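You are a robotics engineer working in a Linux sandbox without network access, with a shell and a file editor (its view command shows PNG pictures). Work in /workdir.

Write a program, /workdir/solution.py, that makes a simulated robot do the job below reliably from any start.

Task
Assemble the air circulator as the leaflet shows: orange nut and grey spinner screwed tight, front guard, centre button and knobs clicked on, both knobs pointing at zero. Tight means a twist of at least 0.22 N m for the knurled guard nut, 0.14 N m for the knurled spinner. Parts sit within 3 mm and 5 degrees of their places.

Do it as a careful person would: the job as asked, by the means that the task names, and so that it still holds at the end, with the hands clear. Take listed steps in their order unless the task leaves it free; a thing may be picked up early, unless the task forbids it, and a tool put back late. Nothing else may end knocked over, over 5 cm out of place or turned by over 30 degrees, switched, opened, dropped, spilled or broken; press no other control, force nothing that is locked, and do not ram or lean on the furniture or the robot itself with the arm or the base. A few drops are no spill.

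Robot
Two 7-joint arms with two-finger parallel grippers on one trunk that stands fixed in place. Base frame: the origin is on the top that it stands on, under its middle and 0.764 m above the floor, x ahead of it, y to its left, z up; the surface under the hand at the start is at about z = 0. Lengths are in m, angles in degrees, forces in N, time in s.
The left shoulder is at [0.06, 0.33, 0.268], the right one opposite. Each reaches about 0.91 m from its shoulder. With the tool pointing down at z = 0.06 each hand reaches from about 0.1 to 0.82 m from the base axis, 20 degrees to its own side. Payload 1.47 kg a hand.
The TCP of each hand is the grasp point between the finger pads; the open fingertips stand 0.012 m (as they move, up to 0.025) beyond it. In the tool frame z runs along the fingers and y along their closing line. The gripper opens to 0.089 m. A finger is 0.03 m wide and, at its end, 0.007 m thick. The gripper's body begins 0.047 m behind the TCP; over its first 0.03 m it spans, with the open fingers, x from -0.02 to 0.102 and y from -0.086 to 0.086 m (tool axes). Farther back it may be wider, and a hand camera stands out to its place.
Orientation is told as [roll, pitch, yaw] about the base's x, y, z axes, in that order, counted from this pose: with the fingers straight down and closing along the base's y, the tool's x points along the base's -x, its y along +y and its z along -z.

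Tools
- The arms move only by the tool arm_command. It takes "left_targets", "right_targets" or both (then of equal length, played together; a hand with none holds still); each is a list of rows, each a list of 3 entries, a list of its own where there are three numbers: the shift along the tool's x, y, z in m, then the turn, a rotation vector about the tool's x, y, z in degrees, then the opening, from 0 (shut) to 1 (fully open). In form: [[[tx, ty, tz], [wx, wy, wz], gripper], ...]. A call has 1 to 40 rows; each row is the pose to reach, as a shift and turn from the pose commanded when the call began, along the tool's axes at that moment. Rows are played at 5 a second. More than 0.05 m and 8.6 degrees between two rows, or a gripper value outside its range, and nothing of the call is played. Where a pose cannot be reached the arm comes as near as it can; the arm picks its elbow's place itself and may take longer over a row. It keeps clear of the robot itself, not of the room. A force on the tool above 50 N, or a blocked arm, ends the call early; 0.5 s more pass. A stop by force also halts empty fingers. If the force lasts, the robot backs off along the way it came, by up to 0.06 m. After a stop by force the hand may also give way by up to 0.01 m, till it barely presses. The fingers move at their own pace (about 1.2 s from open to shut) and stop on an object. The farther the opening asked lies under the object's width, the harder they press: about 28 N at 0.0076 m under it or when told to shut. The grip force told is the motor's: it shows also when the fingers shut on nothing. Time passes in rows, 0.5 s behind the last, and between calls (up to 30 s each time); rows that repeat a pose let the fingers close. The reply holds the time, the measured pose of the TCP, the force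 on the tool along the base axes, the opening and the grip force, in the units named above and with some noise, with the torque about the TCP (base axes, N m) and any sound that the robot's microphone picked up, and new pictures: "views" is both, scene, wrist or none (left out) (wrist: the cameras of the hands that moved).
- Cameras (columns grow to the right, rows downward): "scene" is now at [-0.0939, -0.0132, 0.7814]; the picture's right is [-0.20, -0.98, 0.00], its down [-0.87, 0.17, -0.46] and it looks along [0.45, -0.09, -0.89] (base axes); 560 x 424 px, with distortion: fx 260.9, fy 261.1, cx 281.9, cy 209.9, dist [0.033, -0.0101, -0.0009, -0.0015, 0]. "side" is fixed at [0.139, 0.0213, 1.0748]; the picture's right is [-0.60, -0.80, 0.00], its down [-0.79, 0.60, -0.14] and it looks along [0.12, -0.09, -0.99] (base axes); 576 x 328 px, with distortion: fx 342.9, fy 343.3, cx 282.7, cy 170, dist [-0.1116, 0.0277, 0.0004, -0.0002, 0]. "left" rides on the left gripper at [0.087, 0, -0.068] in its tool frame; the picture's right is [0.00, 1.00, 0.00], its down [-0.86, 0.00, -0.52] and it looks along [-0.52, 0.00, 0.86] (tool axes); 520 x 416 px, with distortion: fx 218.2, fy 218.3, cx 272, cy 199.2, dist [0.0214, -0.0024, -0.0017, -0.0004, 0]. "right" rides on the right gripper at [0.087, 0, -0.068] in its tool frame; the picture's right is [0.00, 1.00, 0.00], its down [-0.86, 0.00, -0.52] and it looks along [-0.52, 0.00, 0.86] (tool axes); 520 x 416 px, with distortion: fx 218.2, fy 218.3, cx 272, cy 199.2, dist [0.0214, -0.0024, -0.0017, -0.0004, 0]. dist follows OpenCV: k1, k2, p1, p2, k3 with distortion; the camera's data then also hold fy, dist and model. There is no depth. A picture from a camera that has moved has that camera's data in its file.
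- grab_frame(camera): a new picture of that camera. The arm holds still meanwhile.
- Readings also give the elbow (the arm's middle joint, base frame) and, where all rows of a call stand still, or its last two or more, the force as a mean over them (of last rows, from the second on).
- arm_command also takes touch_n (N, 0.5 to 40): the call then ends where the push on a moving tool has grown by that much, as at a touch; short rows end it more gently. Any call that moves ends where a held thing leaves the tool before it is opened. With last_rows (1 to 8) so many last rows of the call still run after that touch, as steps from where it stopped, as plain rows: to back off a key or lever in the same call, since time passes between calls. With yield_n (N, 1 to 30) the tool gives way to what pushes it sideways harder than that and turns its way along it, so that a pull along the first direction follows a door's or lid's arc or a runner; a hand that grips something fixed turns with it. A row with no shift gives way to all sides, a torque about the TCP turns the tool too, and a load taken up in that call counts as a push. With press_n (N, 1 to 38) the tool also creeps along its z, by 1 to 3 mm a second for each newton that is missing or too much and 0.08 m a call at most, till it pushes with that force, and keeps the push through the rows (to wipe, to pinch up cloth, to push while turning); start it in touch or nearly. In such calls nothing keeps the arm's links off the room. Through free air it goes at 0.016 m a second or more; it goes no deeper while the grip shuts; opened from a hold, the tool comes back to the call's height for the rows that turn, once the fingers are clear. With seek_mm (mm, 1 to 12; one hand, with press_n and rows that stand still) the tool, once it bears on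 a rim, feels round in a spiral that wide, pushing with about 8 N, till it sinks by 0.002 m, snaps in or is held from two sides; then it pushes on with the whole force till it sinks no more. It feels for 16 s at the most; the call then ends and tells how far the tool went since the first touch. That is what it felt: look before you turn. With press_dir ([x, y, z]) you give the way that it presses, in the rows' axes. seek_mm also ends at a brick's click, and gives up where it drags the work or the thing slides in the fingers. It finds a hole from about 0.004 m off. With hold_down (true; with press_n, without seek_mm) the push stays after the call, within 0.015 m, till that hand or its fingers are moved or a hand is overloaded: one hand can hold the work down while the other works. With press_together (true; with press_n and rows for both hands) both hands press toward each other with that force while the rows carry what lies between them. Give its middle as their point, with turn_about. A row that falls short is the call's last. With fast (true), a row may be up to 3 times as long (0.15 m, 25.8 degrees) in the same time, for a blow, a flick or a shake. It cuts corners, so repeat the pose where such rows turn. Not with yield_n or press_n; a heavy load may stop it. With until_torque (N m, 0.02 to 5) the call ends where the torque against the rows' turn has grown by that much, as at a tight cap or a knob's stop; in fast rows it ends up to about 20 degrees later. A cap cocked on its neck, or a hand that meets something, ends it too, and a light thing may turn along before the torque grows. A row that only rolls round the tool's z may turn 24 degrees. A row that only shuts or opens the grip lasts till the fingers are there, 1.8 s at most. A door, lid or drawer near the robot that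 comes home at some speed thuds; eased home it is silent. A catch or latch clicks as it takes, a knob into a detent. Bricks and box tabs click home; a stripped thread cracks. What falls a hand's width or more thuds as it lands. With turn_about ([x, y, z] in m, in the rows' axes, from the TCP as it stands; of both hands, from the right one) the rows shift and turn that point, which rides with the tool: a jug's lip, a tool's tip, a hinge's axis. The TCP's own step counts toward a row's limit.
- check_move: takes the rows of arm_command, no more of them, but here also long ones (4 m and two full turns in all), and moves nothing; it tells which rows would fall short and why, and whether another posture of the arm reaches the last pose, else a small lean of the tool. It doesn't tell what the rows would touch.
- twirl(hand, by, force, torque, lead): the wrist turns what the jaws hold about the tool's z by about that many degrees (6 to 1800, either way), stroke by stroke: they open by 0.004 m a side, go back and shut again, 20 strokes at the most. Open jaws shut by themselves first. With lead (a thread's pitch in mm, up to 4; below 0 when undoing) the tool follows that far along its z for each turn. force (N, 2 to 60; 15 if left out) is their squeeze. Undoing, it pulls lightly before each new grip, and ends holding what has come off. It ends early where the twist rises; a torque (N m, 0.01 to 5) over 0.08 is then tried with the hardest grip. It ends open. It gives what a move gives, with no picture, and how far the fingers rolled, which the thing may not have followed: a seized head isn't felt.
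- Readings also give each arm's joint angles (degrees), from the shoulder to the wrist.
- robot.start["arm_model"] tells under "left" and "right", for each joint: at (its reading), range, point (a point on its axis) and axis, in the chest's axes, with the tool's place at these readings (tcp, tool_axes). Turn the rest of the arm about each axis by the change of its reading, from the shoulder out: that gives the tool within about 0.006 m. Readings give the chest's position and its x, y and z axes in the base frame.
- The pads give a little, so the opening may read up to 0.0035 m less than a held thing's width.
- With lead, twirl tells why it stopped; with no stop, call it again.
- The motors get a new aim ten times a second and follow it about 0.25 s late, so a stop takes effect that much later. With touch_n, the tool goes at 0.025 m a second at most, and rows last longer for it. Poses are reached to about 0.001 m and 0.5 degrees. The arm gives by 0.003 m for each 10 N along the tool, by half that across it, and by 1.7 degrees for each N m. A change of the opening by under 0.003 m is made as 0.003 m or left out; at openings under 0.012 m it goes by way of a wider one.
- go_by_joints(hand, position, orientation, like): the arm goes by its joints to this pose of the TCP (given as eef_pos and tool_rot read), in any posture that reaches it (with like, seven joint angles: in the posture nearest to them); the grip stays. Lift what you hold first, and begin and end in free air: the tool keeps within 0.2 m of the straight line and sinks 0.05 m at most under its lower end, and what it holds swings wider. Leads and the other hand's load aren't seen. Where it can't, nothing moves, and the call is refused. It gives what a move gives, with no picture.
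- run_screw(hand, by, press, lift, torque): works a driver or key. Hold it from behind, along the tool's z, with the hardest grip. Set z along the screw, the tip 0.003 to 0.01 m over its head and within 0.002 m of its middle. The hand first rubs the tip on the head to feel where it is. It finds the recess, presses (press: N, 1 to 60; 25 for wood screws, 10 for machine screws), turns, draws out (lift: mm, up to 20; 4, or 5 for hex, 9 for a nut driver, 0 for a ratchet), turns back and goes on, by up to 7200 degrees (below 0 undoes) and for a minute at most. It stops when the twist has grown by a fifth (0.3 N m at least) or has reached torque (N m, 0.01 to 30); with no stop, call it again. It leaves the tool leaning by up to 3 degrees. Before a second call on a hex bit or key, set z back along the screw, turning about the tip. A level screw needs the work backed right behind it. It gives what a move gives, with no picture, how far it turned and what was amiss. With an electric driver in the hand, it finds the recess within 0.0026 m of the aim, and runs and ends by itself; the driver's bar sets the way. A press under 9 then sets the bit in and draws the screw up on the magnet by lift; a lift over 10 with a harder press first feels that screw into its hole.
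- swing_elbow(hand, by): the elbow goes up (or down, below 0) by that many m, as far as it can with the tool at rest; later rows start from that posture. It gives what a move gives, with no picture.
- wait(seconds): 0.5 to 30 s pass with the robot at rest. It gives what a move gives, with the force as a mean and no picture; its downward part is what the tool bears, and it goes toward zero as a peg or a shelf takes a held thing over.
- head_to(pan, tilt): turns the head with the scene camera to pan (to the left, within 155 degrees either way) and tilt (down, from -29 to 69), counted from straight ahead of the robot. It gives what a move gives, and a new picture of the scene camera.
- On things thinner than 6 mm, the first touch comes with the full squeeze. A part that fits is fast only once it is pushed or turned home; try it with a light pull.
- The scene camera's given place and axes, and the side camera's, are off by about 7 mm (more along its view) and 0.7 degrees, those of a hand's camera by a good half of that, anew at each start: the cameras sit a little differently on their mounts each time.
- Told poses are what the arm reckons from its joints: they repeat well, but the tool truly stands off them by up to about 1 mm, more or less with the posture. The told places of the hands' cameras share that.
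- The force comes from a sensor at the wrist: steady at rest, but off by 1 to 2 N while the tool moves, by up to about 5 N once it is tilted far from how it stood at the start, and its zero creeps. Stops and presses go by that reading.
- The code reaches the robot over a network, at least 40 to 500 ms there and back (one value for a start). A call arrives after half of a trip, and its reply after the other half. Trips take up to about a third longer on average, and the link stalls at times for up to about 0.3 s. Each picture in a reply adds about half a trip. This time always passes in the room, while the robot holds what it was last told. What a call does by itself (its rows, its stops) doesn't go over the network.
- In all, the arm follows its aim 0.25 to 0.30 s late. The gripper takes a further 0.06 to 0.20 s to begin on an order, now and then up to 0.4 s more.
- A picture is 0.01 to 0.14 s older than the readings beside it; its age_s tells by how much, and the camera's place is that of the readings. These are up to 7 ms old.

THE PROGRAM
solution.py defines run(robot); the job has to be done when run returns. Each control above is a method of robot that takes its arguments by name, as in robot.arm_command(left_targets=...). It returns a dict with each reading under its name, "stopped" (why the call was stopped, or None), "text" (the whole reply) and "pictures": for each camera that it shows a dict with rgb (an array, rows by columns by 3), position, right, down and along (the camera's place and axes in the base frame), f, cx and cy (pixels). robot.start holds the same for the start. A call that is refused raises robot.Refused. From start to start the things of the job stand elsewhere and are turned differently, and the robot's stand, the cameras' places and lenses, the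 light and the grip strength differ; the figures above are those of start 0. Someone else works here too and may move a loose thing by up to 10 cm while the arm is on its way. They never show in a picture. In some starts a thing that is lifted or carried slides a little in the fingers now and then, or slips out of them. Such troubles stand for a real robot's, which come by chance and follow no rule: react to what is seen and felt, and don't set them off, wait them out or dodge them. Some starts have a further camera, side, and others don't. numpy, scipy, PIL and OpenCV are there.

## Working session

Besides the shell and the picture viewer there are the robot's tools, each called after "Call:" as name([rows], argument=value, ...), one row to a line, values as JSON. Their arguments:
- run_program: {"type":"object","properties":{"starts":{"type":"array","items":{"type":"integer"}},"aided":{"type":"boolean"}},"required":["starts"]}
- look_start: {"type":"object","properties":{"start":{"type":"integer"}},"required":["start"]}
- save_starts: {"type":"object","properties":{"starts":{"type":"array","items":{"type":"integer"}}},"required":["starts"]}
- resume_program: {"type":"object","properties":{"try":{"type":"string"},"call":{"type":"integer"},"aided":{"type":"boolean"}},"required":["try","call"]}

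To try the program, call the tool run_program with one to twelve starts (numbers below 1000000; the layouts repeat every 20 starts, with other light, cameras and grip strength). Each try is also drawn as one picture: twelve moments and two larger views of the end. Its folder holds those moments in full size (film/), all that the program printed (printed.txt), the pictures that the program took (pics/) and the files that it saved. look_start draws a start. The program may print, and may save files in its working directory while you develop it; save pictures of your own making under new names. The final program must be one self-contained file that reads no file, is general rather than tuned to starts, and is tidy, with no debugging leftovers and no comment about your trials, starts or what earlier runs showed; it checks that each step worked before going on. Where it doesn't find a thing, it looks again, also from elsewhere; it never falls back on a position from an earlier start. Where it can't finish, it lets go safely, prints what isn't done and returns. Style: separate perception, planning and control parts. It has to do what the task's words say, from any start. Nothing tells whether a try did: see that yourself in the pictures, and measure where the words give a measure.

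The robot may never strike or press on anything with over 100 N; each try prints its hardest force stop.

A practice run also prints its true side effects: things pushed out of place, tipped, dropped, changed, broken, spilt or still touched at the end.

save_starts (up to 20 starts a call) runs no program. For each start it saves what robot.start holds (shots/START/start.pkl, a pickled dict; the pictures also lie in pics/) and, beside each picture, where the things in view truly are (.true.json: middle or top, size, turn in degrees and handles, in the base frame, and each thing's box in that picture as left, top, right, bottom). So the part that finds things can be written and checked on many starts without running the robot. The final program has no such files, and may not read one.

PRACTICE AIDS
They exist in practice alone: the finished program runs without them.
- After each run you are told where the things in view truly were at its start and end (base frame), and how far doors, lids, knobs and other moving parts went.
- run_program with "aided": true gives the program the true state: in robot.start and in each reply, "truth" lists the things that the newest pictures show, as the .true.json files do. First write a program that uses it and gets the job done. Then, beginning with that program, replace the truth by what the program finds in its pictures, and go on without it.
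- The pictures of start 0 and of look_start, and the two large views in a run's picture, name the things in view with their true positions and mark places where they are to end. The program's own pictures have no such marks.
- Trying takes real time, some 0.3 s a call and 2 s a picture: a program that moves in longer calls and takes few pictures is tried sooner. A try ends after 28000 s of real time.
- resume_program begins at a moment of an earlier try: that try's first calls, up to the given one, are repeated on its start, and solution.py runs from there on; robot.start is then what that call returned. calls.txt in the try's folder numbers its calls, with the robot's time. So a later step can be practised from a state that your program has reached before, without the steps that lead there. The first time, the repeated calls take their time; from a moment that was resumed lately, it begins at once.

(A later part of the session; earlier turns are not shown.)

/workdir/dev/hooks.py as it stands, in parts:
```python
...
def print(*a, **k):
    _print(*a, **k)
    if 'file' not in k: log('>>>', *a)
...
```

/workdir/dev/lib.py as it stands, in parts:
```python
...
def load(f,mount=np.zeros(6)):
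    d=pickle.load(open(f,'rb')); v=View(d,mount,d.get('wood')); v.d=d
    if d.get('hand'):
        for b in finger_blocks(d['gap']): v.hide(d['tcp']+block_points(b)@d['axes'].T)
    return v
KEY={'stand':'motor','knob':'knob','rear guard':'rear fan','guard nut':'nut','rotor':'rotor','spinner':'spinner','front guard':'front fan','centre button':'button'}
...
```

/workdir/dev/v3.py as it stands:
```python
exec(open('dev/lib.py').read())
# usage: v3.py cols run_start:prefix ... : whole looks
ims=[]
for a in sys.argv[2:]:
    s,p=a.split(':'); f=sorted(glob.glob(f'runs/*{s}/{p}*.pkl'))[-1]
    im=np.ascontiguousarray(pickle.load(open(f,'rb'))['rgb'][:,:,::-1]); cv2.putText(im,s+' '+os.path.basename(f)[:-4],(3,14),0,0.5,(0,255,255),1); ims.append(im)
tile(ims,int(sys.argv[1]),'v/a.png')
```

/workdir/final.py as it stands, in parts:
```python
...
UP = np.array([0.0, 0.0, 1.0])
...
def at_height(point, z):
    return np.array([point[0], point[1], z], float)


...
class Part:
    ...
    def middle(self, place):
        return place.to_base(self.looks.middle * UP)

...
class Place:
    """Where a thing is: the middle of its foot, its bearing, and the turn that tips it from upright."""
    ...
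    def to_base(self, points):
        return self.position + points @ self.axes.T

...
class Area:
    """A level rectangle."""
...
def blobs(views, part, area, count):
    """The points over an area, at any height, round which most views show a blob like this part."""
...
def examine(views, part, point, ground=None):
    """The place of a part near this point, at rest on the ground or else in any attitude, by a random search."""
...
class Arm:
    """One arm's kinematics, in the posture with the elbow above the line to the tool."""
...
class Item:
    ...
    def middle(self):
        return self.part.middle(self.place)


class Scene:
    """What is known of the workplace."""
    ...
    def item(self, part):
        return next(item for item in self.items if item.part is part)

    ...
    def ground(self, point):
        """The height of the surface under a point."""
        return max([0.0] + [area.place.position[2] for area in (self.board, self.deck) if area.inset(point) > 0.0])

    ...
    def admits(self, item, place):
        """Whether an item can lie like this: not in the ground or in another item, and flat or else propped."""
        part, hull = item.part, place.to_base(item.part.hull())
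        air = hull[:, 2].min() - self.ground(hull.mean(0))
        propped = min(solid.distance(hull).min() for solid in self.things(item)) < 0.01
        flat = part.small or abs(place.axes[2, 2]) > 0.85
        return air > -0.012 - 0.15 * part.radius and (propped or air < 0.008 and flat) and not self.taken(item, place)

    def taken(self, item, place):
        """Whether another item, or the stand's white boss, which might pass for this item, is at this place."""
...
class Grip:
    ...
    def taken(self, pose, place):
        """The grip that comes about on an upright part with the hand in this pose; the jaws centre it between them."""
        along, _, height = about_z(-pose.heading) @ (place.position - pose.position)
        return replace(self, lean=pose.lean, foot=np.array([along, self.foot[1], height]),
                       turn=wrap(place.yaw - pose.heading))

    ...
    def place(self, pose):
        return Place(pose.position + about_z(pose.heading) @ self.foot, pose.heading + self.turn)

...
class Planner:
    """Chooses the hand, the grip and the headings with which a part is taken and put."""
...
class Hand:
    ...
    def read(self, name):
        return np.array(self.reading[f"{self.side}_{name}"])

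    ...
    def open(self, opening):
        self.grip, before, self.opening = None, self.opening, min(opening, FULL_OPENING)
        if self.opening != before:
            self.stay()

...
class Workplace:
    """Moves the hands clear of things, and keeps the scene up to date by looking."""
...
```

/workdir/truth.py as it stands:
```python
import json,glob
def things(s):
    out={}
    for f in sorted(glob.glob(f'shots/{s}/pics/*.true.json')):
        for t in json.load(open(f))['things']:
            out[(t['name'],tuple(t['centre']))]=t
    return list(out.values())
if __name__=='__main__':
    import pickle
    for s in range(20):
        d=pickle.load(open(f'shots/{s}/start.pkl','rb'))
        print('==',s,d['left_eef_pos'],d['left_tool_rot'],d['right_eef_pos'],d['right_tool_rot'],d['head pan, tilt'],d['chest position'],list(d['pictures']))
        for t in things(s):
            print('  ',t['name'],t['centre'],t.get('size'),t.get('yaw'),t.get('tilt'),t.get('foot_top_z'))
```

```bash
cd /workdir; cat lg.sh fl.sh; cat dev/lib.py; sed -n 1,40p dev/t_plan.py; for s in 154 163 158; do echo == $s; grep -E "EXAMINE|FOUND|STATE|>>>|INJECT|RELOC" runs/060_start$s/log.txt | tail -22 | cut -c1-170; done
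```

```text
# usage: lg.sh START [pattern] ; latest log of that start
D=$(ls -d runs/*_start$1 | sort | tail -1); echo $D
if [ -n "$2" ]; then grep -nE "$2" $D/log.txt | cut -c1-${3:-200}; else cut -c1-200 $D/log.txt; fi
# usage: fl.sh RUN START... : recovery events
R=$1; shift; for s in "$@"; do echo "== $s"; grep -nE "FOUND|>>>|RELOC" runs/${R}_start$s/log.txt | sed -E 's/ +/ /g; s/np.float64//; s/FOUND lost False//; s/array//; s/Mishap: the //; s/ open 0\.[0-9]+//; s/ toward -?[0-9]+//; s/\.0 / /g' | awk '/on purpose|slipped/{p=1} p' | grep -vE "has moved" | tail -n +${S:-1} | cut -c1-125 | head -${N:-16}; done
import pickle,glob,sys,time,json,os
for _f in sorted(glob.glob('/workdir/src/*.py')): exec(compile(open(_f).read(),_f,'exec'))
sys.path.insert(0,'/workdir/dev'); from crop import grid as tile
np.set_printoptions(precision=2,suppress=True,linewidth=200)
def load(f,mount=np.zeros(6)):
    d=pickle.load(open(f,'rb')); v=View(d,mount,d.get('wood')); v.d=d
    if d.get('hand'):
        for b in finger_blocks(d['gap']): v.hide(d['tcp']+block_points(b)@d['axes'].T)
    return v
KEY={'stand':'motor','knob':'knob','rear guard':'rear fan','guard nut':'nut','rotor':'rotor','spinner':'spinner','front guard':'front fan','centre button':'button'}
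def truths(v,part):
    out=[]
    for t in v.d['truth']:
        if KEY[part.name] in t['name']:
            y=t['yaw']+90; c=np.array(t['centre'])
            if part.name=='stand': c=c+0.038*unit(y)
            if part.name=='rotor': c=c+about_z(y)@[0.0031,0.0037,0]
            out.append(Place(at_height(c,t['foot_top_z'][0]),y))
    return sorted(out,key=lambda p:np.linalg.norm(p.position-v.d['tcp']))
def show(v,outs,place,scale=3,pad=12,size=380):
    im=cv2.resize(np.ascontiguousarray((v.picture['rgb']*(0.5+0.5*v.clear[...,None])).astype(np.uint8)[:,:,::-1]),None,fx=scale,fy=scale,interpolation=cv2.INTER_CUBIC); allp=[]
    for o in outs:
        _,px,_=contour(v,o,place); allp.append(px); e=trace(v,o,place,1.5)
        for u in (px+.5)*scale-.5: cv2.circle(im,tuple(np.round(u).astype(int)),2,(0,0,255),-1)
        for u in (e[1]+.5)*scale-.5: cv2.circle(im,tuple(np.round(u).astype(int)),2,(0,255,0),-1)
    a=np.vstack(allp); c=(a.max(0)+a.min(0))/2*scale; h=((a.max(0)-a.min(0)).max()/2+pad)*scale
    s=size/(2*h); return cv2.warpAffine(im,np.array([[s,0,size/2-s*c[0]],[0,s,size/2-s*c[1]]]),(size,size))
ALL=(STAND,KNOB,REAR_GUARD,NUT,ROTOR,SPINNER,FRONT_GUARD,BUTTON)
def scene_from(d):
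    sc=Scene(); sc.stand=Place(*d['scene']['stand'])
    for it,(n,p,m) in zip(sc.items,d['scene']['items']): it.mounted=m; it.place=None if p is None else Place(*p)
    return sc
def grip_from(d):
    name,lean,foot,turn=d['grip']; return Grip([p for p in ALL if p.name==name][0],lean,foot,turn)
exec(open('dev/lib.py').read())
from truth import things
def scene_of(s):
    T=things(s); sc=Scene(); g=lambda k:[t for t in T if k in t['name']]
    b=(g('kit board') or [dict(centre=np.array(g('motor')[0]['centre'])+[0.023,0,0],yaw=-90)])[0]; sc.board=Area(Place(at_height(b['centre'],BOARD_TOP),b['yaw']+90),np.array([0.17,0.38]))
    t=g('motor')[0]; sc.stand=Place(at_height(np.array(t['centre'])+0.038*unit(t['yaw']+90),BOARD_TOP),t['yaw']+90)
    kn=sorted(g('knob'),key=lambda t:-t['centre'][1])
    nominal={'knob':(-.09,-.29),'front guard':(.065,-.27),'centre button':(-.09,-.2),'spinner':(-.085,-.125),'guard nut':(.01,-.125)}
    for i,it in enumerate(sc.items):
        c=kn[i:i+1] if i<2 else g(KEY[it.part.name])
        it.place=Place(at_height(c[0]['centre'],BOARD_TOP),c[0]['yaw']+90) if c else Place(sc.board.place.to_base(np.r_[nominal[it.part.name],0]))
    return sc
def fmt(p,it,goal):
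    a=p.arm; return f"{it.part.name[:3]}:{a.side[0]}{p.grip.lean:+.0f}/{a.roll(p.grip.pose(it.place.position,p.pick_heading)):.0f},{a.roll(p.grip.pose(goal,p.put_heading)):.0f}/{p.cost:.1f}".replace('+0','')
if __name__=='__main__':
  for s in map(int,sys.argv[1:]) if len(sys.argv)>1 else range(20):
    st=pickle.load(open(f'shots/{s}/start.pkl','rb')); sc=scene_of(s); P=Planner([Arm(st,'left'),Arm(st,'right')],sc); out=[]; t0=time.time()
    def prepare(it):
        for k in range(2):
            p=P.mounting(it)
            if p is not None and p.cost<2.5: return p
            r=P.relocation(it)
            if r is None: out.append('NO-RELOC'); return p
            if p is not None and r[0]>p.cost-0.7: return p
            out.append('['+fmt(r[1],it,r[2])+str(np.round(sc.board.place.to_local(r[2])[:2]*1e3).astype(int))+']')
            it.place=Place(r[2],it.place.yaw+r[1].put_heading-r[1].pick_heading)
        return P.mounting(it)
    for it in sc.items:
        if it.part is REAR_GUARD:
            for later in sc.items[3:]: prepare(later)
        p=prepare(it); out.append('NONE '+it.part.name if p is None else fmt(p,it,sc.target(it,0))); it.mounted=True
    print(s,'%.0fs'%(time.time()-t0),' '.join(out),flush=True)
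== 154
        EXAMINE rear guard [0.5573 0.1994 0.1003] tilt 77 toward 121 q0.49 err [231.3 215.4 -30.7] true tilt 27
        EXAMINE rear guard [0.4563 0.2792 0.032 ] tilt 180 toward 0 q0.28 err [130.3 295.2 -99. ] true tilt 27
        EXAMINE rear guard [0.4658 0.2773 0.0328] tilt 176 toward -168 q0.30 err [139.8 293.3 -98.2] true tilt 27
        EXAMINE rear guard [0.501  0.3327 0.023 ] tilt 0 toward 0 q0.21 err [ 175.   348.7 -108. ] true tilt 27
        EXAMINE rear guard [0.5026 0.3163 0.0025] tilt 137 toward -148 q0.29 err [ 176.6  332.3 -128.5] true tilt 27
        EXAMINE rear guard [-0.0343 -0.6226  0.023 ] tilt 180 toward 0 q0.29 err [-360.3 -606.6 -108. ] true tilt 27
        EXAMINE rear guard [-0.0485 -0.6236  0.0515] tilt 60 toward -143 q0.41 err [-374.5 -607.6  -79.5] true tilt 27
        EXAMINE rear guard [0.4725 0.2876 0.023 ] tilt 180 toward 0 q0.22 err [ 146.5  303.6 -108. ] true tilt 27
        EXAMINE rear guard [0.4842 0.2863 0.0416] tilt 122 toward -164 q0.25 err [158.2 302.3 -89.4] true tilt 27
        EXAMINE rear guard [0.3704 0.3891 0.023 ] tilt 0 toward 0 q0.19 err [  44.4  405.1 -108. ] true tilt 27
        EXAMINE rear guard [0.3681 0.3896 0.0003] tilt 42 toward 91 q0.29 err [  42.1  405.6 -130.7] true tilt 27
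        EXAMINE rear guard [0.7047 0.4314 0.023 ] tilt 0 toward 0 q0.24 err [ 378.7  447.4 -108. ] true tilt 27
        EXAMINE rear guard [0.692  0.432  0.0512] tilt 68 toward -12 q0.30 err [366.  448.  -79.8] true tilt 27
        EXAMINE rear guard [ 0.4901 -0.0711  0.023 ] tilt 180 toward 0 q0.17 err [ 164.1  -55.1 -108. ] true tilt 27
        EXAMINE rear guard [ 0.4899 -0.0667  0.029 ] tilt 84 toward 3 q0.25 err [ 163.9  -50.7 -102. ] true tilt 27
        EXAMINE rear guard [ 0.1813 -0.0767  0.032 ] tilt 180 toward 0 q0.17 err [-144.7  -60.7  -99. ] true tilt 27
        EXAMINE rear guard [ 0.1649 -0.1041  0.2466] tilt 35 toward -178 q0.17 err [-161.1  -88.1  115.6] true tilt 27
        EXAMINE rear guard [ 0.128  -0.0652  0.032 ] tilt 180 toward 0 q0.16 err [-198.   -49.2  -99. ] true tilt 27
        EXAMINE rear guard [ 0.1352 -0.0625  0.0722] tilt 119 toward -0 q0.29 err [-190.8  -46.5  -58.8] true tilt 27
        FOUND lost True astray False rear guard [ 0.3256 -0.0062  0.171 ] tilt 0 toward 0 q0.00 err [-0.4  9.8 40. ] true tilt 27
>>> Mishap: the rear guard is nowhere to be seen.
>>> Not done: the rear guard is not mounted; the guard nut is not mounted; the rotor is not mounted; the spinner is not mounted; the front guard is not mounted; the centr
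== 163
        EXAMINE rear guard [0.5456 0.3489 0.0396] tilt 88 toward 3 q0.26 err [107.6 226.9 -91.4] true tilt 21
        EXAMINE rear guard [0.7232 0.2292 0.023 ] tilt 0 toward 0 q0.27 err [ 285.2  107.2 -108. ] true tilt 21
        EXAMINE rear guard [ 0.7034  0.2239 -0.0101] tilt 159 toward -166 q0.34 err [ 265.4  101.9 -141.1] true tilt 21
        EXAMINE rear guard [0.7449 0.4192 0.023 ] tilt 0 toward 0 q0.25 err [ 306.9  297.2 -108. ] true tilt 21
        EXAMINE rear guard [0.7607 0.3774 0.0312] tilt 77 toward -25 q0.34 err [322.7 255.4 -99.8] true tilt 21
        EXAMINE rear guard [0.5489 0.3798 0.023 ] tilt 0 toward 0 q0.21 err [ 110.9  257.8 -108. ] true tilt 21
        EXAMINE rear guard [0.5529 0.3694 0.0054] tilt 128 toward -156 q0.28 err [ 114.9  247.4 -125.6] true tilt 21
        EXAMINE rear guard [0.5362 0.3372 0.023 ] tilt 180 toward 0 q0.21 err [  98.2  215.2 -108. ] true tilt 21
        EXAMINE rear guard [0.5326 0.3551 0.0372] tilt 62 toward 7 q0.27 err [ 94.6 233.1 -93.8] true tilt 21
        EXAMINE rear guard [0.6353 0.0326 0.023 ] tilt 180 toward 0 q0.23 err [ 197.3  -89.4 -108. ] true tilt 21
        EXAMINE rear guard [0.5743 0.0373 0.0076] tilt 101 toward -175 q0.27 err [ 136.3  -84.7 -123.4] true tilt 21
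        EXAMINE rear guard [0.3997 0.4448 0.023 ] tilt 0 toward 0 q0.20 err [ -38.3  322.8 -108. ] true tilt 21
        EXAMINE rear guard [0.4032 0.4342 0.0104] tilt 45 toward 89 q0.35 err [ -34.8  312.2 -120.6] true tilt 21
        EXAMINE rear guard [0.7282 0.35   0.023 ] tilt 0 toward 0 q0.25 err [ 290.2  228.  -108. ] true tilt 21
        EXAMINE rear guard [0.7477 0.3471 0.0377] tilt 58 toward -22 q0.32 err [309.7 225.1 -93.3] true tilt 21
        EXAMINE rear guard [0.7342 0.1096 0.023 ] tilt 0 toward 0 q0.23 err [ 296.2  -12.4 -108. ] true tilt 21
        EXAMINE rear guard [0.7309 0.1123 0.0153] tilt 76 toward 11 q0.30 err [ 292.9   -9.7 -115.7] true tilt 21
        EXAMINE rear guard [0.7306 0.5068 0.023 ] tilt 0 toward 0 q0.25 err [ 292.6  384.8 -108. ] true tilt 21
        EXAMINE rear guard [0.7427 0.5041 0.0067] tilt 79 toward 23 q0.31 err [ 304.7  382.1 -124.3] true tilt 21
        FOUND lost True astray False rear guard [0.4496 0.1257 0.1711] tilt 0 toward 0 q0.00 err [11.6  3.7 40.1] true tilt 21
>>> Mishap: the rear guard is nowhere to be seen.
>>> Not done: the rear guard is not mounted; the guard nut is not mounted; the rotor is not mounted; the spinner is not mounted; the front guard is not mounted; the centr
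== 158
        EXAMINE rear guard [0.5561 0.0851 0.0286] tilt 107 toward -67 q0.31 err [ 188.1  -51.9 -102.4] true tilt 26
        EXAMINE rear guard [0.599  0.0426 0.023 ] tilt 180 toward 0 q0.25 err [ 231.   -94.4 -108. ] true tilt 26
        EXAMINE rear guard [0.6227 0.0404 0.2175] tilt 29 toward -19 q0.43 err [254.7 -96.6  86.5] true tilt 26
        EXAMINE rear guard [0.4962 0.4301 0.023 ] tilt 0 toward 0 q0.20 err [ 128.2  293.1 -108. ] true tilt 26
        EXAMINE rear guard [ 0.4948  0.4347 -0.002 ] tilt 134 toward -142 q0.26 err [ 126.8  297.7 -133. ] true tilt 26
        EXAMINE rear guard [-0.1036 -0.0426  0.023 ] tilt 0 toward 0 q0.13 err [-471.6 -179.6 -108. ] true tilt 26
        EXAMINE rear guard [-0.0989 -0.0231  0.0404] tilt 58 toward 120 q0.13 err [-466.9 -160.1  -90.6] true tilt 26
        EXAMINE rear guard [0.4783 0.3828 0.023 ] tilt 180 toward 0 q0.18 err [ 110.3  245.8 -108. ] true tilt 26
        EXAMINE rear guard [0.4803 0.3969 0.0332] tilt 66 toward 4 q0.23 err [112.3 259.9 -97.8] true tilt 26
        EXAMINE rear guard [0.674  0.4496 0.023 ] tilt 0 toward 0 q0.22 err [ 306.   312.6 -108. ] true tilt 26
        EXAMINE rear guard [0.6963 0.437  0.0291] tilt 74 toward -10 q0.28 err [ 328.3  300.  -101.9] true tilt 26
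        EXAMINE rear guard [-0.1104  0.0694  0.023 ] tilt 0 toward 0 q0.16 err [-478.4  -67.6 -108. ] true tilt 26
        EXAMINE rear guard [-0.1006  0.0627  0.0458] tilt 35 toward 179 q0.25 err [-468.6  -74.3  -85.2] true tilt 26
        EXAMINE rear guard [0.5484 0.0908 0.023 ] tilt 0 toward 0 q0.24 err [ 180.4  -46.2 -108. ] true tilt 26
        EXAMINE rear guard [0.5525 0.1225 0.045 ] tilt 89 toward 35 q0.28 err [184.5 -14.5 -86. ] true tilt 26
        EXAMINE rear guard [-0.047   0.0678  0.023 ] tilt 180 toward 0 q0.14 err [-415.   -69.2 -108. ] true tilt 26
        EXAMINE rear guard [-0.0368  0.0617  0.091 ] tilt 36 toward 176 q0.21 err [-404.8  -75.3  -40. ] true tilt 26
        EXAMINE rear guard [0.3626 0.4857 0.023 ] tilt 0 toward 0 q0.19 err [  -5.4  348.7 -108. ] true tilt 26
        EXAMINE rear guard [0.3515 0.4844 0.0014] tilt 45 toward 88 q0.37 err [ -16.5  347.4 -129.6] true tilt 26
        FOUND lost True astray True rear guard [0.3776 0.1544 0.1915] tilt 0 toward 0 q0.00 err [ 9.6 17.4 60.5] true tilt 26
>>> Mishap: the rear guard is nowhere to be seen.
>>> Not done: the rear guard is not mounted; the guard nut is not mounted; the rotor is not mounted; the spinner is not mounted; the front guard is not mounted; the centr
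```

```bash
cd /workdir; cat src/50_hand.py src/30_view.py; cat src/10_geometry.py | sed -n 1,90p
```

```text
# ---------------------------------------------------------------------------------------------
# Control
# ---------------------------------------------------------------------------------------------

class Trouble(Exception):
    """A step did not work out."""
    patience = 5    # how often the same trouble is borne


class Slip(Trouble):
    """A part left the fingers."""
    patience = 12


class Refusal(Trouble):
    """The robot would not make a move."""


class Knock(Trouble):
    """A hand ran into something."""


class Hand:
    """One arm with its gripper and its camera."""

    def __init__(self, robot, arm):
        self.robot, self.arm, self.side = robot, arm, arm.side
        self.reading = robot.start
        self.opening = FULL_OPENING     # as commanded
        self.grip = None                # how it holds what it holds
        self.dropped_at = None          # where that was when it slipped out
        self.mount = np.zeros(6)        # correction of the camera's place
        self.wood = None
        self.sounds = ""
        self.loaded = False

    def read(self, name):
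        return np.array(self.reading[f"{self.side}_{name}"])

    @property
    def position(self):
        return self.read("eef_pos")

    @property
    def axes(self):
        return Rotation.from_euler("xyz", self.read("tool_rot"), degrees=True).as_matrix() @ FINGERS_DOWN

    @property
    def pose(self):
        camera_side = self.axes[:, 0]
        return Pose(self.position, bearing(camera_side), float(np.degrees(np.arcsin(-camera_side[2]))))

    @property
    def gap(self):
        return float(self.read("finger_gap"))

    def call(self, tool, may_stop=False, **arguments):
        """Uses one of the robot's tools; tells whether it stopped early, where it may."""
        try:
            self.reading = getattr(self.robot, tool)(**arguments)
        except self.robot.Refused as refused:
            raise Refusal(f"the {self.side} arm refused a move: {refused}") from refused
        self.sounds += " ".join(line for line in self.reading["text"].splitlines() if line.startswith("heard"))
        stopped = self.reading["stopped"] or ""
        emptied = "left the tool" in stopped
        if self.grip is not None and (emptied or self.gap < 0.2 * self.grip.part.width):
            lost, self.dropped_at, self.grip = self.grip.part, self.grip.place(self.pose), None
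            raise Slip(f"the {lost.name} slipped out of the fingers")
        if stopped and not emptied and not may_stop:
            raise Knock(f"the {self.side} hand was {stopped}")
        return bool(stopped)

    def look(self):
        view = View(self.robot.grab_frame(camera=self.side)["pictures"][self.side], self.mount, self.wood)
        self.wood = view.wood
        for faces in finger_blocks(self.gap):
            view.hide(self.position + block_points(faces) @ self.axes.T)
        return view

    def rest(self, seconds=0.5):
        self.call("wait", seconds=seconds)

    def rows(self, goal, step):
        shift = self.axes.T @ (goal.position - self.position)
        turn = Rotation.from_matrix(self.axes.T @ goal.axes).as_rotvec(degrees=True)
        count = int(np.ceil(max(np.linalg.norm(shift) / step, np.linalg.norm(turn) / 8.0, 1.0)))
        return [(share * shift, share * turn) for share in np.arange(1, count + 1) / count]

    def play(self, rows, **options):
        targets = [[list(map(float, shift)), list(map(float, turn)), self.opening / FULL_OPENING]
                   for shift, turn in rows]
        return self.call("arm_command", **{f"{self.side}_targets": targets}, **options)

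    def stay(self, count=1, **options):
        return self.play([(np.zeros(3), np.zeros(3))] * count, **options)

    def open(self, opening):
        self.grip, before, self.opening = None, self.opening, min(opening, FULL_OPENING)
        if self.opening != before:
            self.stay()

    def shut(self):
        self.opening = 0.0
        self.stay()

    def miss(self, goal):
        """How far the tool is from a pose; a degree counts as a millimetre."""
        turn = Rotation.from_matrix(self.axes.T @ goal.axes).magnitude()
        return max(np.linalg.norm(goal.position - self.position), 0.001 * np.degrees(turn))

    def move(self, goal, within=0.003, step=0.025):
        """Goes straight to a pose, and corrects till it is there."""
        for _ in range(3):
            if self.miss(goal) <= within:
                return
            self.play(self.rows(goal, step)[:40])
        if self.miss(goal) > max(within, 0.004):
            raise Trouble(f"the {self.side} hand cannot get to where it is needed")

    def swing(self, goal):
        """Goes round the arm's base to a pose, by its joints, so that the elbow stays up."""
        for pose in self.arm.path(self.pose, goal, 0.15, 80.0):
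            joints, reached = self.arm.solve([pose])
            orientation = Rotation.from_matrix(pose.axes @ FINGERS_DOWN).as_euler("xyz", degrees=True)
            if reached[0]:
                with suppress(Refusal):
                    self.call("go_by_joints", hand=self.side, position=pose.position.tolist(),
                              orientation=orientation.tolist(), like=joints[0].tolist())
                    continue
            for between in self.arm.path(self.pose, pose, 0.15, 40.0):
                self.play(self.rows(between, 0.04))

    def feel(self, goal, way=-UP, step=0.002, force=3.0):
        """Lines up with a pose, then goes slowly this way toward it; tells whether it touched something."""
        shift, turn = self.rows(goal, 1.0)[-1]
        way = self.axes.T @ way
        left = np.linspace(shift @ way, 0.0, int(np.clip(shift @ way / step, 1, 40)) + 1)[1:]
        return self.play([(shift - distance * way, turn) for distance in left], touch_n=force, may_stop=True)

    def bear_on(self, goal):
        """Goes down onto something at this pose and at once a little farther, since a light thing wanders under a bare touch."""
        self.play(self.rows(goal.shifted(-0.003 * UP), 0.004), may_stop=True)

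    def press(self, force):
        """Pushes straight down, giving way sideways."""
        self.stay(8, press_n=force, yield_n=1.0, press_dir=(-self.axes[2]).tolist(), may_stop=True)
        self.loaded = force > 1.0

    def settle(self, force):
        """Pushes till the tool sinks no more."""
        for _ in range(5):
            before = self.position[2]
            self.press(force)
            if before - self.position[2] < 0.0004:
                return

    def ease(self):
        """Takes off the load of a push, so that the tool does not spring when it comes free."""
        if self.loaded:
            self.press(1.0)

    def press_till_click(self, forces, beyond=0):
        """Pushes harder and harder, then beyond that by some millimetres; tells whether it clicked."""
        for force in forces:
            if "snap" not in self.sounds:
                self.press(force)
        for _ in range(beyond):
            if "snap" not in self.sounds and not self.reading["stopped"]:
                self.play([(-0.001 * self.axes[2], np.zeros(3))] * 2, may_stop=True)
        self.ease()
        return "snap" in self.sounds

    def twirl(self, turns, lead, torque):
        """Screws on by up to so many turns; tells how many it made and whether the twist rose."""
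        stopped = self.call("twirl", hand=self.side, by=360.0 * max(turns, -5.0), force=25.0, lead=lead,
                            torque=torque, may_stop=True)
        self.opening = self.gap
        return self.reading["fingers rolled"] / 360.0, stopped

    def twist(self):
        """The torque about the upright that the tool bears: the mean of the last reading and a new one."""
        last = self.read("moment")[2]
        self.rest()
        return float(last + self.read("moment")[2]) / 2


# ---------------------------------------------------------------------------------------------
# Perception
# ---------------------------------------------------------------------------------------------

def ramp(values, low, high):
    return np.clip((values - low) / (high - low), 0.0, 1.0)


def tints(colours):
    return np.log(colours[..., [0, 2]] / colours[..., [1]])


class View:
    """A picture with its camera; colours are taken relative to the wood of the kit's board."""

    def __init__(self, picture, mount=np.zeros(6), wood=None):
        self.picture = picture
        self.rgb = picture["rgb"].astype(np.float32) + 1.0
        self.told_axes = Rotation.from_matrix(
            np.array([picture["right"], picture["down"], picture["along"]]).T).as_matrix()
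        self.remount(mount)
        self.wood = self.wood_colour(self.commonest_colour() if wood is None else wood)
        self.clear = np.ones(self.rgb.shape[:2], np.float32)
        self.maps = {}

    def remount(self, mount):
        """Corrects the told place of the camera by a shift and a turn along its own axes."""
        self.origin = np.array(self.picture["position"]) + self.told_axes @ mount[:3]
        self.axes = self.told_axes @ Rotation.from_rotvec(mount[3:]).as_matrix()

    def commonest_colour(self):
        """The colour that most of the table before the robot shows, which is that of the board."""
        table = np.stack(np.meshgrid(np.arange(0.2, 0.48, 0.01), np.arange(-0.25, 0.25, 0.01), BOARD_TOP), -1)
        pixels = self.sample(self.rgb, self.project(table[:, :, 0])).reshape(-1, 3)
        pixels = pixels[pixels[:, 1] >= min(40.0, pixels[:, 1].max())] + 1.0
        alike = (np.abs(tints(pixels)[:, None] - tints(pixels)) < 0.05).all(2)
        return np.median(pixels[alike[alike.sum(1).argmax()]], 0)

    def wood_colour(self, expected):
        pixels = cv2.blur(self.rgb, (3, 3))[::3, ::3].reshape(-1, 3)
        pixels, wood = pixels[pixels[:, 1] > 40.0], expected
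        for window in (0.12, 0.07, 0.07):
            woody = (np.abs(tints(pixels) - tints(wood)) < window).all(1)
            if woody.sum() < 400:
                break
            wood = np.median(pixels[woody], 0)
        return wood

    def hide(self, points):
        """Marks what lies behind the convex body with these corners as unseen."""
        corners = cv2.convexHull(self.project(points).round().astype(np.int32))
        cv2.fillConvexPoly(self.clear, corners, 0.0)
        cv2.polylines(self.clear, [corners], True, 0.0, 7)

    def project(self, points):
        local = (points - self.origin) @ self.axes
        depth = np.maximum(local[..., 2], 1e-3)
        x, y = np.clip(local[..., 0] / depth, -2, 2), np.clip(local[..., 1] / depth, -2, 2)
        k1, k2, p1, p2, k3 = self.picture["dist"]
        r2 = x * x + y * y
        scale = 1 + r2 * (k1 + r2 * (k2 + r2 * k3))
        column = x * scale + 2 * p1 * x * y + p2 * (r2 + 2 * x * x)
        row = y * scale + p1 * (r2 + 2 * y * y) + 2 * p2 * x * y
        return np.stack([self.picture["f"] * column + self.picture["cx"],
                         self.picture["fy"] * row + self.picture["cy"]], -1)

    def pixel_size(self, point):
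        return float((point - self.origin) @ self.axes[:, 2]) / self.picture["f"]

    def map(self, name):
        """A colour class (0 to 1), or a contrast that is linear in the colours."""
        if not self.maps:
            red, green, blue = np.moveaxis(cv2.GaussianBlur(self.rgb, (0, 0), 0.6) / self.wood, 2, 0)
            u, v, light = np.log(red / green) + 0.22, np.log(blue / green) - 0.33, np.log(green)
            grey = ramp(np.hypot(u, v), 0.24, 0.14)
            self.maps = {
                "wood": ramp(np.hypot(u - 0.22, v + 0.33), 0.24, 0.14),
                "teal": ramp(u, -0.15, -0.3) * ramp(v, 0.3, 0.18),
                "blue": ramp(v, 0.12, 0.25) * ramp(u, 0.1, 0.0),
                "orange": ramp(u + 0.3 * v, 0.2, 0.3) * ramp(v, -0.03, -0.12),
                "white": grey * ramp(light, -0.05, 0.2),
                "dark": grey * ramp(light, 0.15, -0.1),
                "tones": np.log(np.dstack([red, green, blue]) + 0.15),
                "red": red, "light": green, "pale": blue, "cool": blue - red, "warm": 1.5 * red - green,
            }
        return self.maps[name]

    def sample(self, image, pixels):
        if image.ndim == 3:
            return cv2.remap(image, pixels.astype(np.float32), None, cv2.INTER_LINEAR, borderValue=0.0)
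        return ndimage.map_coordinates(image, [pixels[..., 1], pixels[..., 0]], order=1)
"""Assembles the air circulator: knobs, rear guard, nut, rotor, spinner, front guard, button.

The file has five parts: the kit's dimensions, perception, planning, control and the job itself.
Lengths are in metres, angles in degrees, forces in newtons; places are in the robot's base frame.
"""
from collections import Counter
from contextlib import suppress
from dataclasses import dataclass, replace
from functools import cache, cached_property
from itertools import chain, product

import cv2
import numpy as np
from scipy import ndimage
from scipy.optimize import least_squares
from scipy.spatial.transform import Rotation

UP = np.array([0.0, 0.0, 1.0])
HEAD_COLUMN = np.zeros(3)
FINGERS_DOWN = np.diag([-1.0, 1.0, -1.0])   # the tool's axes at roll = pitch = yaw = 0


def wrap(angle):
    return (angle + 180.0) % 360.0 - 180.0


def unit(angle):
    """The level unit vector with this bearing."""
    return np.array([np.cos(np.radians(angle)), np.sin(np.radians(angle)), 0.0])


def bearing(vector):
    return float(np.degrees(np.arctan2(vector[1], vector[0])))


def normalised(vectors):
    return vectors / np.maximum(np.linalg.norm(vectors, axis=-1, keepdims=True), 1e-9)


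def level_distance(a, b):
    return float(np.hypot(a[0] - b[0], a[1] - b[1]))


def at_height(point, z):
    return np.array([point[0], point[1], z], float)


def about_z(angle):
    return Rotation.from_euler("z", angle, degrees=True).as_matrix()


def tipping(tilt, heading):
    """The turn that tips an upright thing by this angle toward a bearing."""
    return Rotation.from_rotvec(tilt * unit(heading + 90.0), degrees=True)


@dataclass(frozen=True)
class Pose:
    """A tool pose with a level closing line.

    heading is the bearing of the camera's side of the tool; lean tips the wrist toward that side.
    """
    position: np.ndarray
    heading: float
    lean: float = 0.0

    @cached_property
    def axes(self):
        tipped = Rotation.from_euler("y", -self.lean, degrees=True).as_matrix()
        return about_z(self.heading + 180.0) @ FINGERS_DOWN @ tipped

    def shifted(self, shift):
        return replace(self, position=self.position + shift)

    def at(self, z):
        return replace(self, position=at_height(self.position, z))

    def backed(self, distance):
        return self.shifted(-distance * self.axes[:, 2])

    @property
    def steep(self):
        """Whether it leans so far that the wrist cannot be trusted to turn it to any heading."""
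        return abs(self.lean) > 28.0

    def resembles(self, other):
        return (np.linalg.norm(self.position - other.position) < 0.05
                and abs(wrap(self.heading - other.heading)) < 25.0 and abs(self.lean - other.lean) < 10.0)
```

```bash
cd /workdir; cat > dev/t_find.py <<'EOF'
# usage: t_find.py RUN_DIR LOOK... : guesses for the lost item in those looks, with reasons
exec(open('dev/lib.py').read())
def unpl(p): return None if p is None else Place(p[0], p[1], Rotation.from_quat(p[2]), p[3])
def restore(st):
    sc=Scene(); sc.stand = unpl(st['stand']); sc.board = Area(unpl(st['board'][0]), st['board'][1]); sc.held = None if st['held'] is None else sc.items[st['held']]
    for i, s in zip(sc.items, st['items']): i.place = unpl(s[0]); i.lost, i.astray, i.turns, i.mounted = s[1:]
    return sc
def views_of(run,nums):
    out=[]
    for n in nums:
        f=glob.glob(f'runs/{run}/{int(n):03d}_*.pkl')[0]; d=pickle.load(open(f,'rb')); out.append(load(f,d['mount']))
    return out
def workplace(st):
    W=Workplace.__new__(Workplace); W.scene=restore(st); arms=[Arm(st['start'],s) for s in ('left','right')]; W.planner=Planner(arms,W.scene); return W
if __name__=='__main__':
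    V=views_of(sys.argv[1],sys.argv[2:]); W=workplace(V[0].d['state']); sc=W.scene; item=sc.held; part=item.part
    T=[t for t in V[0].d['truth'] if KEY[part.name] in t['name']]; print(part.name,[(t['centre'],t['tilt']) for t in T])
    table = Area(Place(at_height(sc.board.place.position, 0.004), sc.board.place.yaw), sc.board.half + 0.2)
    for point in blobs(V,part,table,8):
        for p in (examine(V,part,point,sc.ground(point)),examine(V,part,point)):
            print(point*1e3,p.to_base(part.height/2*UP)*1e3,'tilt %.0f q%.2f'%(p.tilt,p.quality),'d %.0f/%.0f'%(1e3*np.linalg.norm(part.middle(p)-point),1e3*(0.012+0.6*part.radius)),sc.admits(item,p),sc.taken(item,p))
EOF
for s in 154 163 158; do echo == $s; grep -E "look 0|INJECT|STATE|FOUND|q0\.[6-9].*true tilt" runs/060_start$s/log.txt | awk '/INJECT rear/{p=1} p' | cut -c1-150 | head -24; done
```

```text
== 154
        INJECT rear guard
        STATE 430
       look 077_rear_look_round.pkl 
       look 078_rear_look_round.pkl 
       look 079_rear_look_round.pkl 
        EXAMINE rear guard [ 0.3263 -0.0156  0.132 ] tilt 25 toward 43 q0.84 err [0.3 0.4 1. ] true tilt 27
       look 080_rear_look_round.pkl 
       look 081_rear_look_round.pkl 
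       look 082_rear_look_round.pkl 
       look 083_rear_board_view.pkl 
       look 084_rear_board_view.pkl 
       look 085_rear_board_view.pkl 
       look 086_rear_board_view.pkl 
       look 087_rear_board_view.pkl 
       look 088_rear_board_view.pkl 
       look 089_rear_board_view.pkl 
       look 090_rear_board_view.pkl 
       look 091_rear_board_view.pkl 
       look 092_rear_board_view.pkl 
        FOUND lost True astray False rear guard [ 0.3256 -0.0062  0.171 ] tilt 0 toward 0 q0.00 err [-0.4  9.8 40. ] true tilt 27
== 163
        INJECT rear guard
        STATE 228
       look 042_rear_look_round.pkl 
       look 043_rear_look_round.pkl 
       look 044_rear_look_round.pkl 
        EXAMINE rear guard [0.4381 0.1201 0.1335] tilt 23 toward -150 q0.83 err [ 0.1 -1.9  2.5] true tilt 21
       look 045_rear_look_round.pkl 
       look 046_rear_look_round.pkl 
       look 047_rear_look_round.pkl 
        EXAMINE rear guard [0.2473 0.4376 0.0571] tilt 41 toward 92 q0.70 err [-190.7  315.6  -73.9] true tilt 21
       look 048_rear_board_view.pkl 
       look 049_rear_board_view.pkl 
       look 050_rear_board_view.pkl 
       look 051_rear_board_view.pkl 
       look 052_rear_board_view.pkl 
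       look 053_rear_board_view.pkl 
       look 054_rear_board_view.pkl 
       look 055_rear_board_view.pkl 
       look 056_rear_board_view.pkl 
       look 057_rear_board_view.pkl 
        FOUND lost True astray False rear guard [0.4496 0.1257 0.1711] tilt 0 toward 0 q0.00 err [11.6  3.7 40.1] true tilt 21
== 158
        INJECT rear guard
        STATE 251
       look 042_rear_look_round.pkl 
       look 043_rear_look_round.pkl 
       look 044_rear_look_round.pkl 
        EXAMINE rear guard [0.1908 0.1202 0.032 ] tilt 0 toward 0 q0.77 err [-4.2  0.2 -6. ] true tilt 4
        EXAMINE rear guard [0.1947 0.1201 0.0383] tilt 3 toward -125 q0.86 err [-0.3  0.1  0.3] true tilt 4
       look 045_rear_look_round.pkl 
       look 046_rear_look_round.pkl 
       look 047_rear_look_round.pkl 
        EXAMINE rear guard [0.1951 0.1202 0.032 ] tilt 0 toward 0 q0.68 err [ 0.1  0.2 -6. ] true tilt 4
        EXAMINE rear guard [0.194  0.1196 0.0395] tilt 4 toward -117 q0.89 err [-1.  -0.4  1.5] true tilt 4
        FOUND lost False astray True rear guard [0.194  0.1196 0.0395] tilt 4 toward -117 q0.89 err [-1.  -0.4  1.5] true tilt 4
       look 048_rear_grasp.pkl held est-true [-1.2404 -0.4574  9.4158] tilt 3 yaw -165.1
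        STATE 296
       look 049_rear_look_round.pkl 
       look 050_rear_look_round.pkl 
       look 051_rear_look_round.pkl 
        EXAMINE rear guard [0.3581 0.3387 0.032 ] tilt 0 toward 0 q0.87 err [-1.9 -0.3  0. ] true tilt 0
        EXAMINE rear guard [0.3582 0.3387 0.0336] tilt 1 toward 88 q0.90 err [-1.8 -0.3  1.6] true tilt 0
       look 052_rear_look_round.pkl 
       look 053_rear_look_round.pkl 
       look 054_rear_look_round.pkl 
        EXAMINE rear guard [0.3581 0.3389 0.032 ] tilt 0 toward 0 q0.88 err [-1.9 -0.1  0. ] true tilt 0
```

```bash
cd /workdir; python dev/t_find.py 060_start154 77 78 79;  python dev/t_find.py 060_start163 42 43 44; python dev/v3.py 3 060_start154:077 060_start154:078 060_start154:079 060_start163:042 060_start163:043 060_start163:044
```

```text
rear guard [([0.326, -0.016, 0.131], 27)]
[549.13  21.    58.73] [539.48  36.66  23.  ] tilt 0 q0.26 d 60/62 True False
[549.13  21.    58.73] [563.95  38.74  29.75] tilt 111 q0.34 d 22/62 False False
[484.35 -52.6   28.5 ] [488.76 -67.33  23.  ] tilt 180 q0.22 d 22/62 True False
[484.35 -52.6   28.5 ] [486.24 -64.34  25.61] tilt 74 q0.31 d 24/62 False False
[322.75 -20.25 125.33] [330.3  -17.28  60.  ] tilt 180 q0.35 d 45/62 True False
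[322.75 -20.25 125.33] [326.37 -15.65 132.05] tilt 25 q0.84 d 13/62 False False
[486.82  -0.61   9.88] [490.69   2.65  23.  ] tilt 0 q0.20 d 9/62 True False
[486.82  -0.61   9.88] [492.24  -0.51  12.74] tilt 71 q0.31 d 15/62 False False
[515.05  21.59 107.  ] [518.44  34.35  23.  ] tilt 0 q0.22 d 106/62 True False
[515.05  21.59 107.  ] [524.44   8.56 104.86] tilt 41 q0.33 d 21/62 False False
[492.07 328.9   12.25] [500.02 342.94  23.  ] tilt 0 q0.21 d 19/62 True False
[492.07 328.9   12.25] [505.79 331.71  -7.7 ] tilt 137 q0.34 d 28/62 False False
[477.48 298.35  38.59] [462.03 289.86  23.  ] tilt 180 q0.26 d 18/62 True False
[477.48 298.35  38.59] [478.82 292.72  38.56] tilt 138 q0.28 d 20/62 False False
[589.16  16.88   4.  ] [607.06  30.98  23.  ] tilt 0 q0.23 d 23/62 True False
[589.16  16.88   4.  ] [602.28  59.07   1.12] tilt 99 q0.31 d 24/62 False False
rear guard [([0.438, 0.122, 0.131], 21)]
[444.37 124.05 111.55] [431.6  117.29  60.  ] tilt 180 q0.31 d 34/62 True False
[444.37 124.05 111.55] [438.1  119.92 133.12] tilt 22 q0.83 d 2/62 False False
[601.04 231.01  37.6 ] [601.6  227.79  23.  ] tilt 180 q0.25 d 7/62 True False
[601.04 231.01  37.6 ] [611.86 226.54  37.55] tilt 78 q0.34 d 12/62 False False
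[554.2  214.43 189.82] [551.42 220.3   23.  ] tilt 180 q0.26 d 146/62 True False
[554.2  214.43 189.82] [592.04 216.26 193.39] tilt 104 q0.30 d 21/62 False False
[604.36 122.82  56.71] [619.37 112.16  23.  ] tilt 180 q0.25 d 22/62 True False
[604.36 122.82  56.71] [608.23 119.9   66.21] tilt 73 q0.32 d 16/62 False False
[547.63 377.61  10.42] [549.25 380.67  23.  ] tilt 0 q0.21 d 9/62 True False
[547.63 377.61  10.42] [563.84 371.14  -3.72] tilt 115 q0.31 d 34/62 False False
[614.22 187.23 105.5 ] [598.2  194.31  23.  ] tilt 180 q0.24 d 64/62 True False
[614.22 187.23 105.5 ] [595.91 194.68 112.87] tilt 107 q0.33 d 16/62 False False
[567.18 104.46 126.89] [565.38 111.72  23.  ] tilt 0 q0.29 d 125/62 True False
[567.18 104.46 126.89] [539.42 111.86 109.94] tilt 99 q0.33 d 16/62 False False
[713.37 106.79  16.25] [716.77 115.02  23.  ] tilt 0 q0.24 d 17/62 True False
[713.37 106.79  16.25] [691.62 109.32   4.22] tilt 100 q0.35 d 9/62 False False
```

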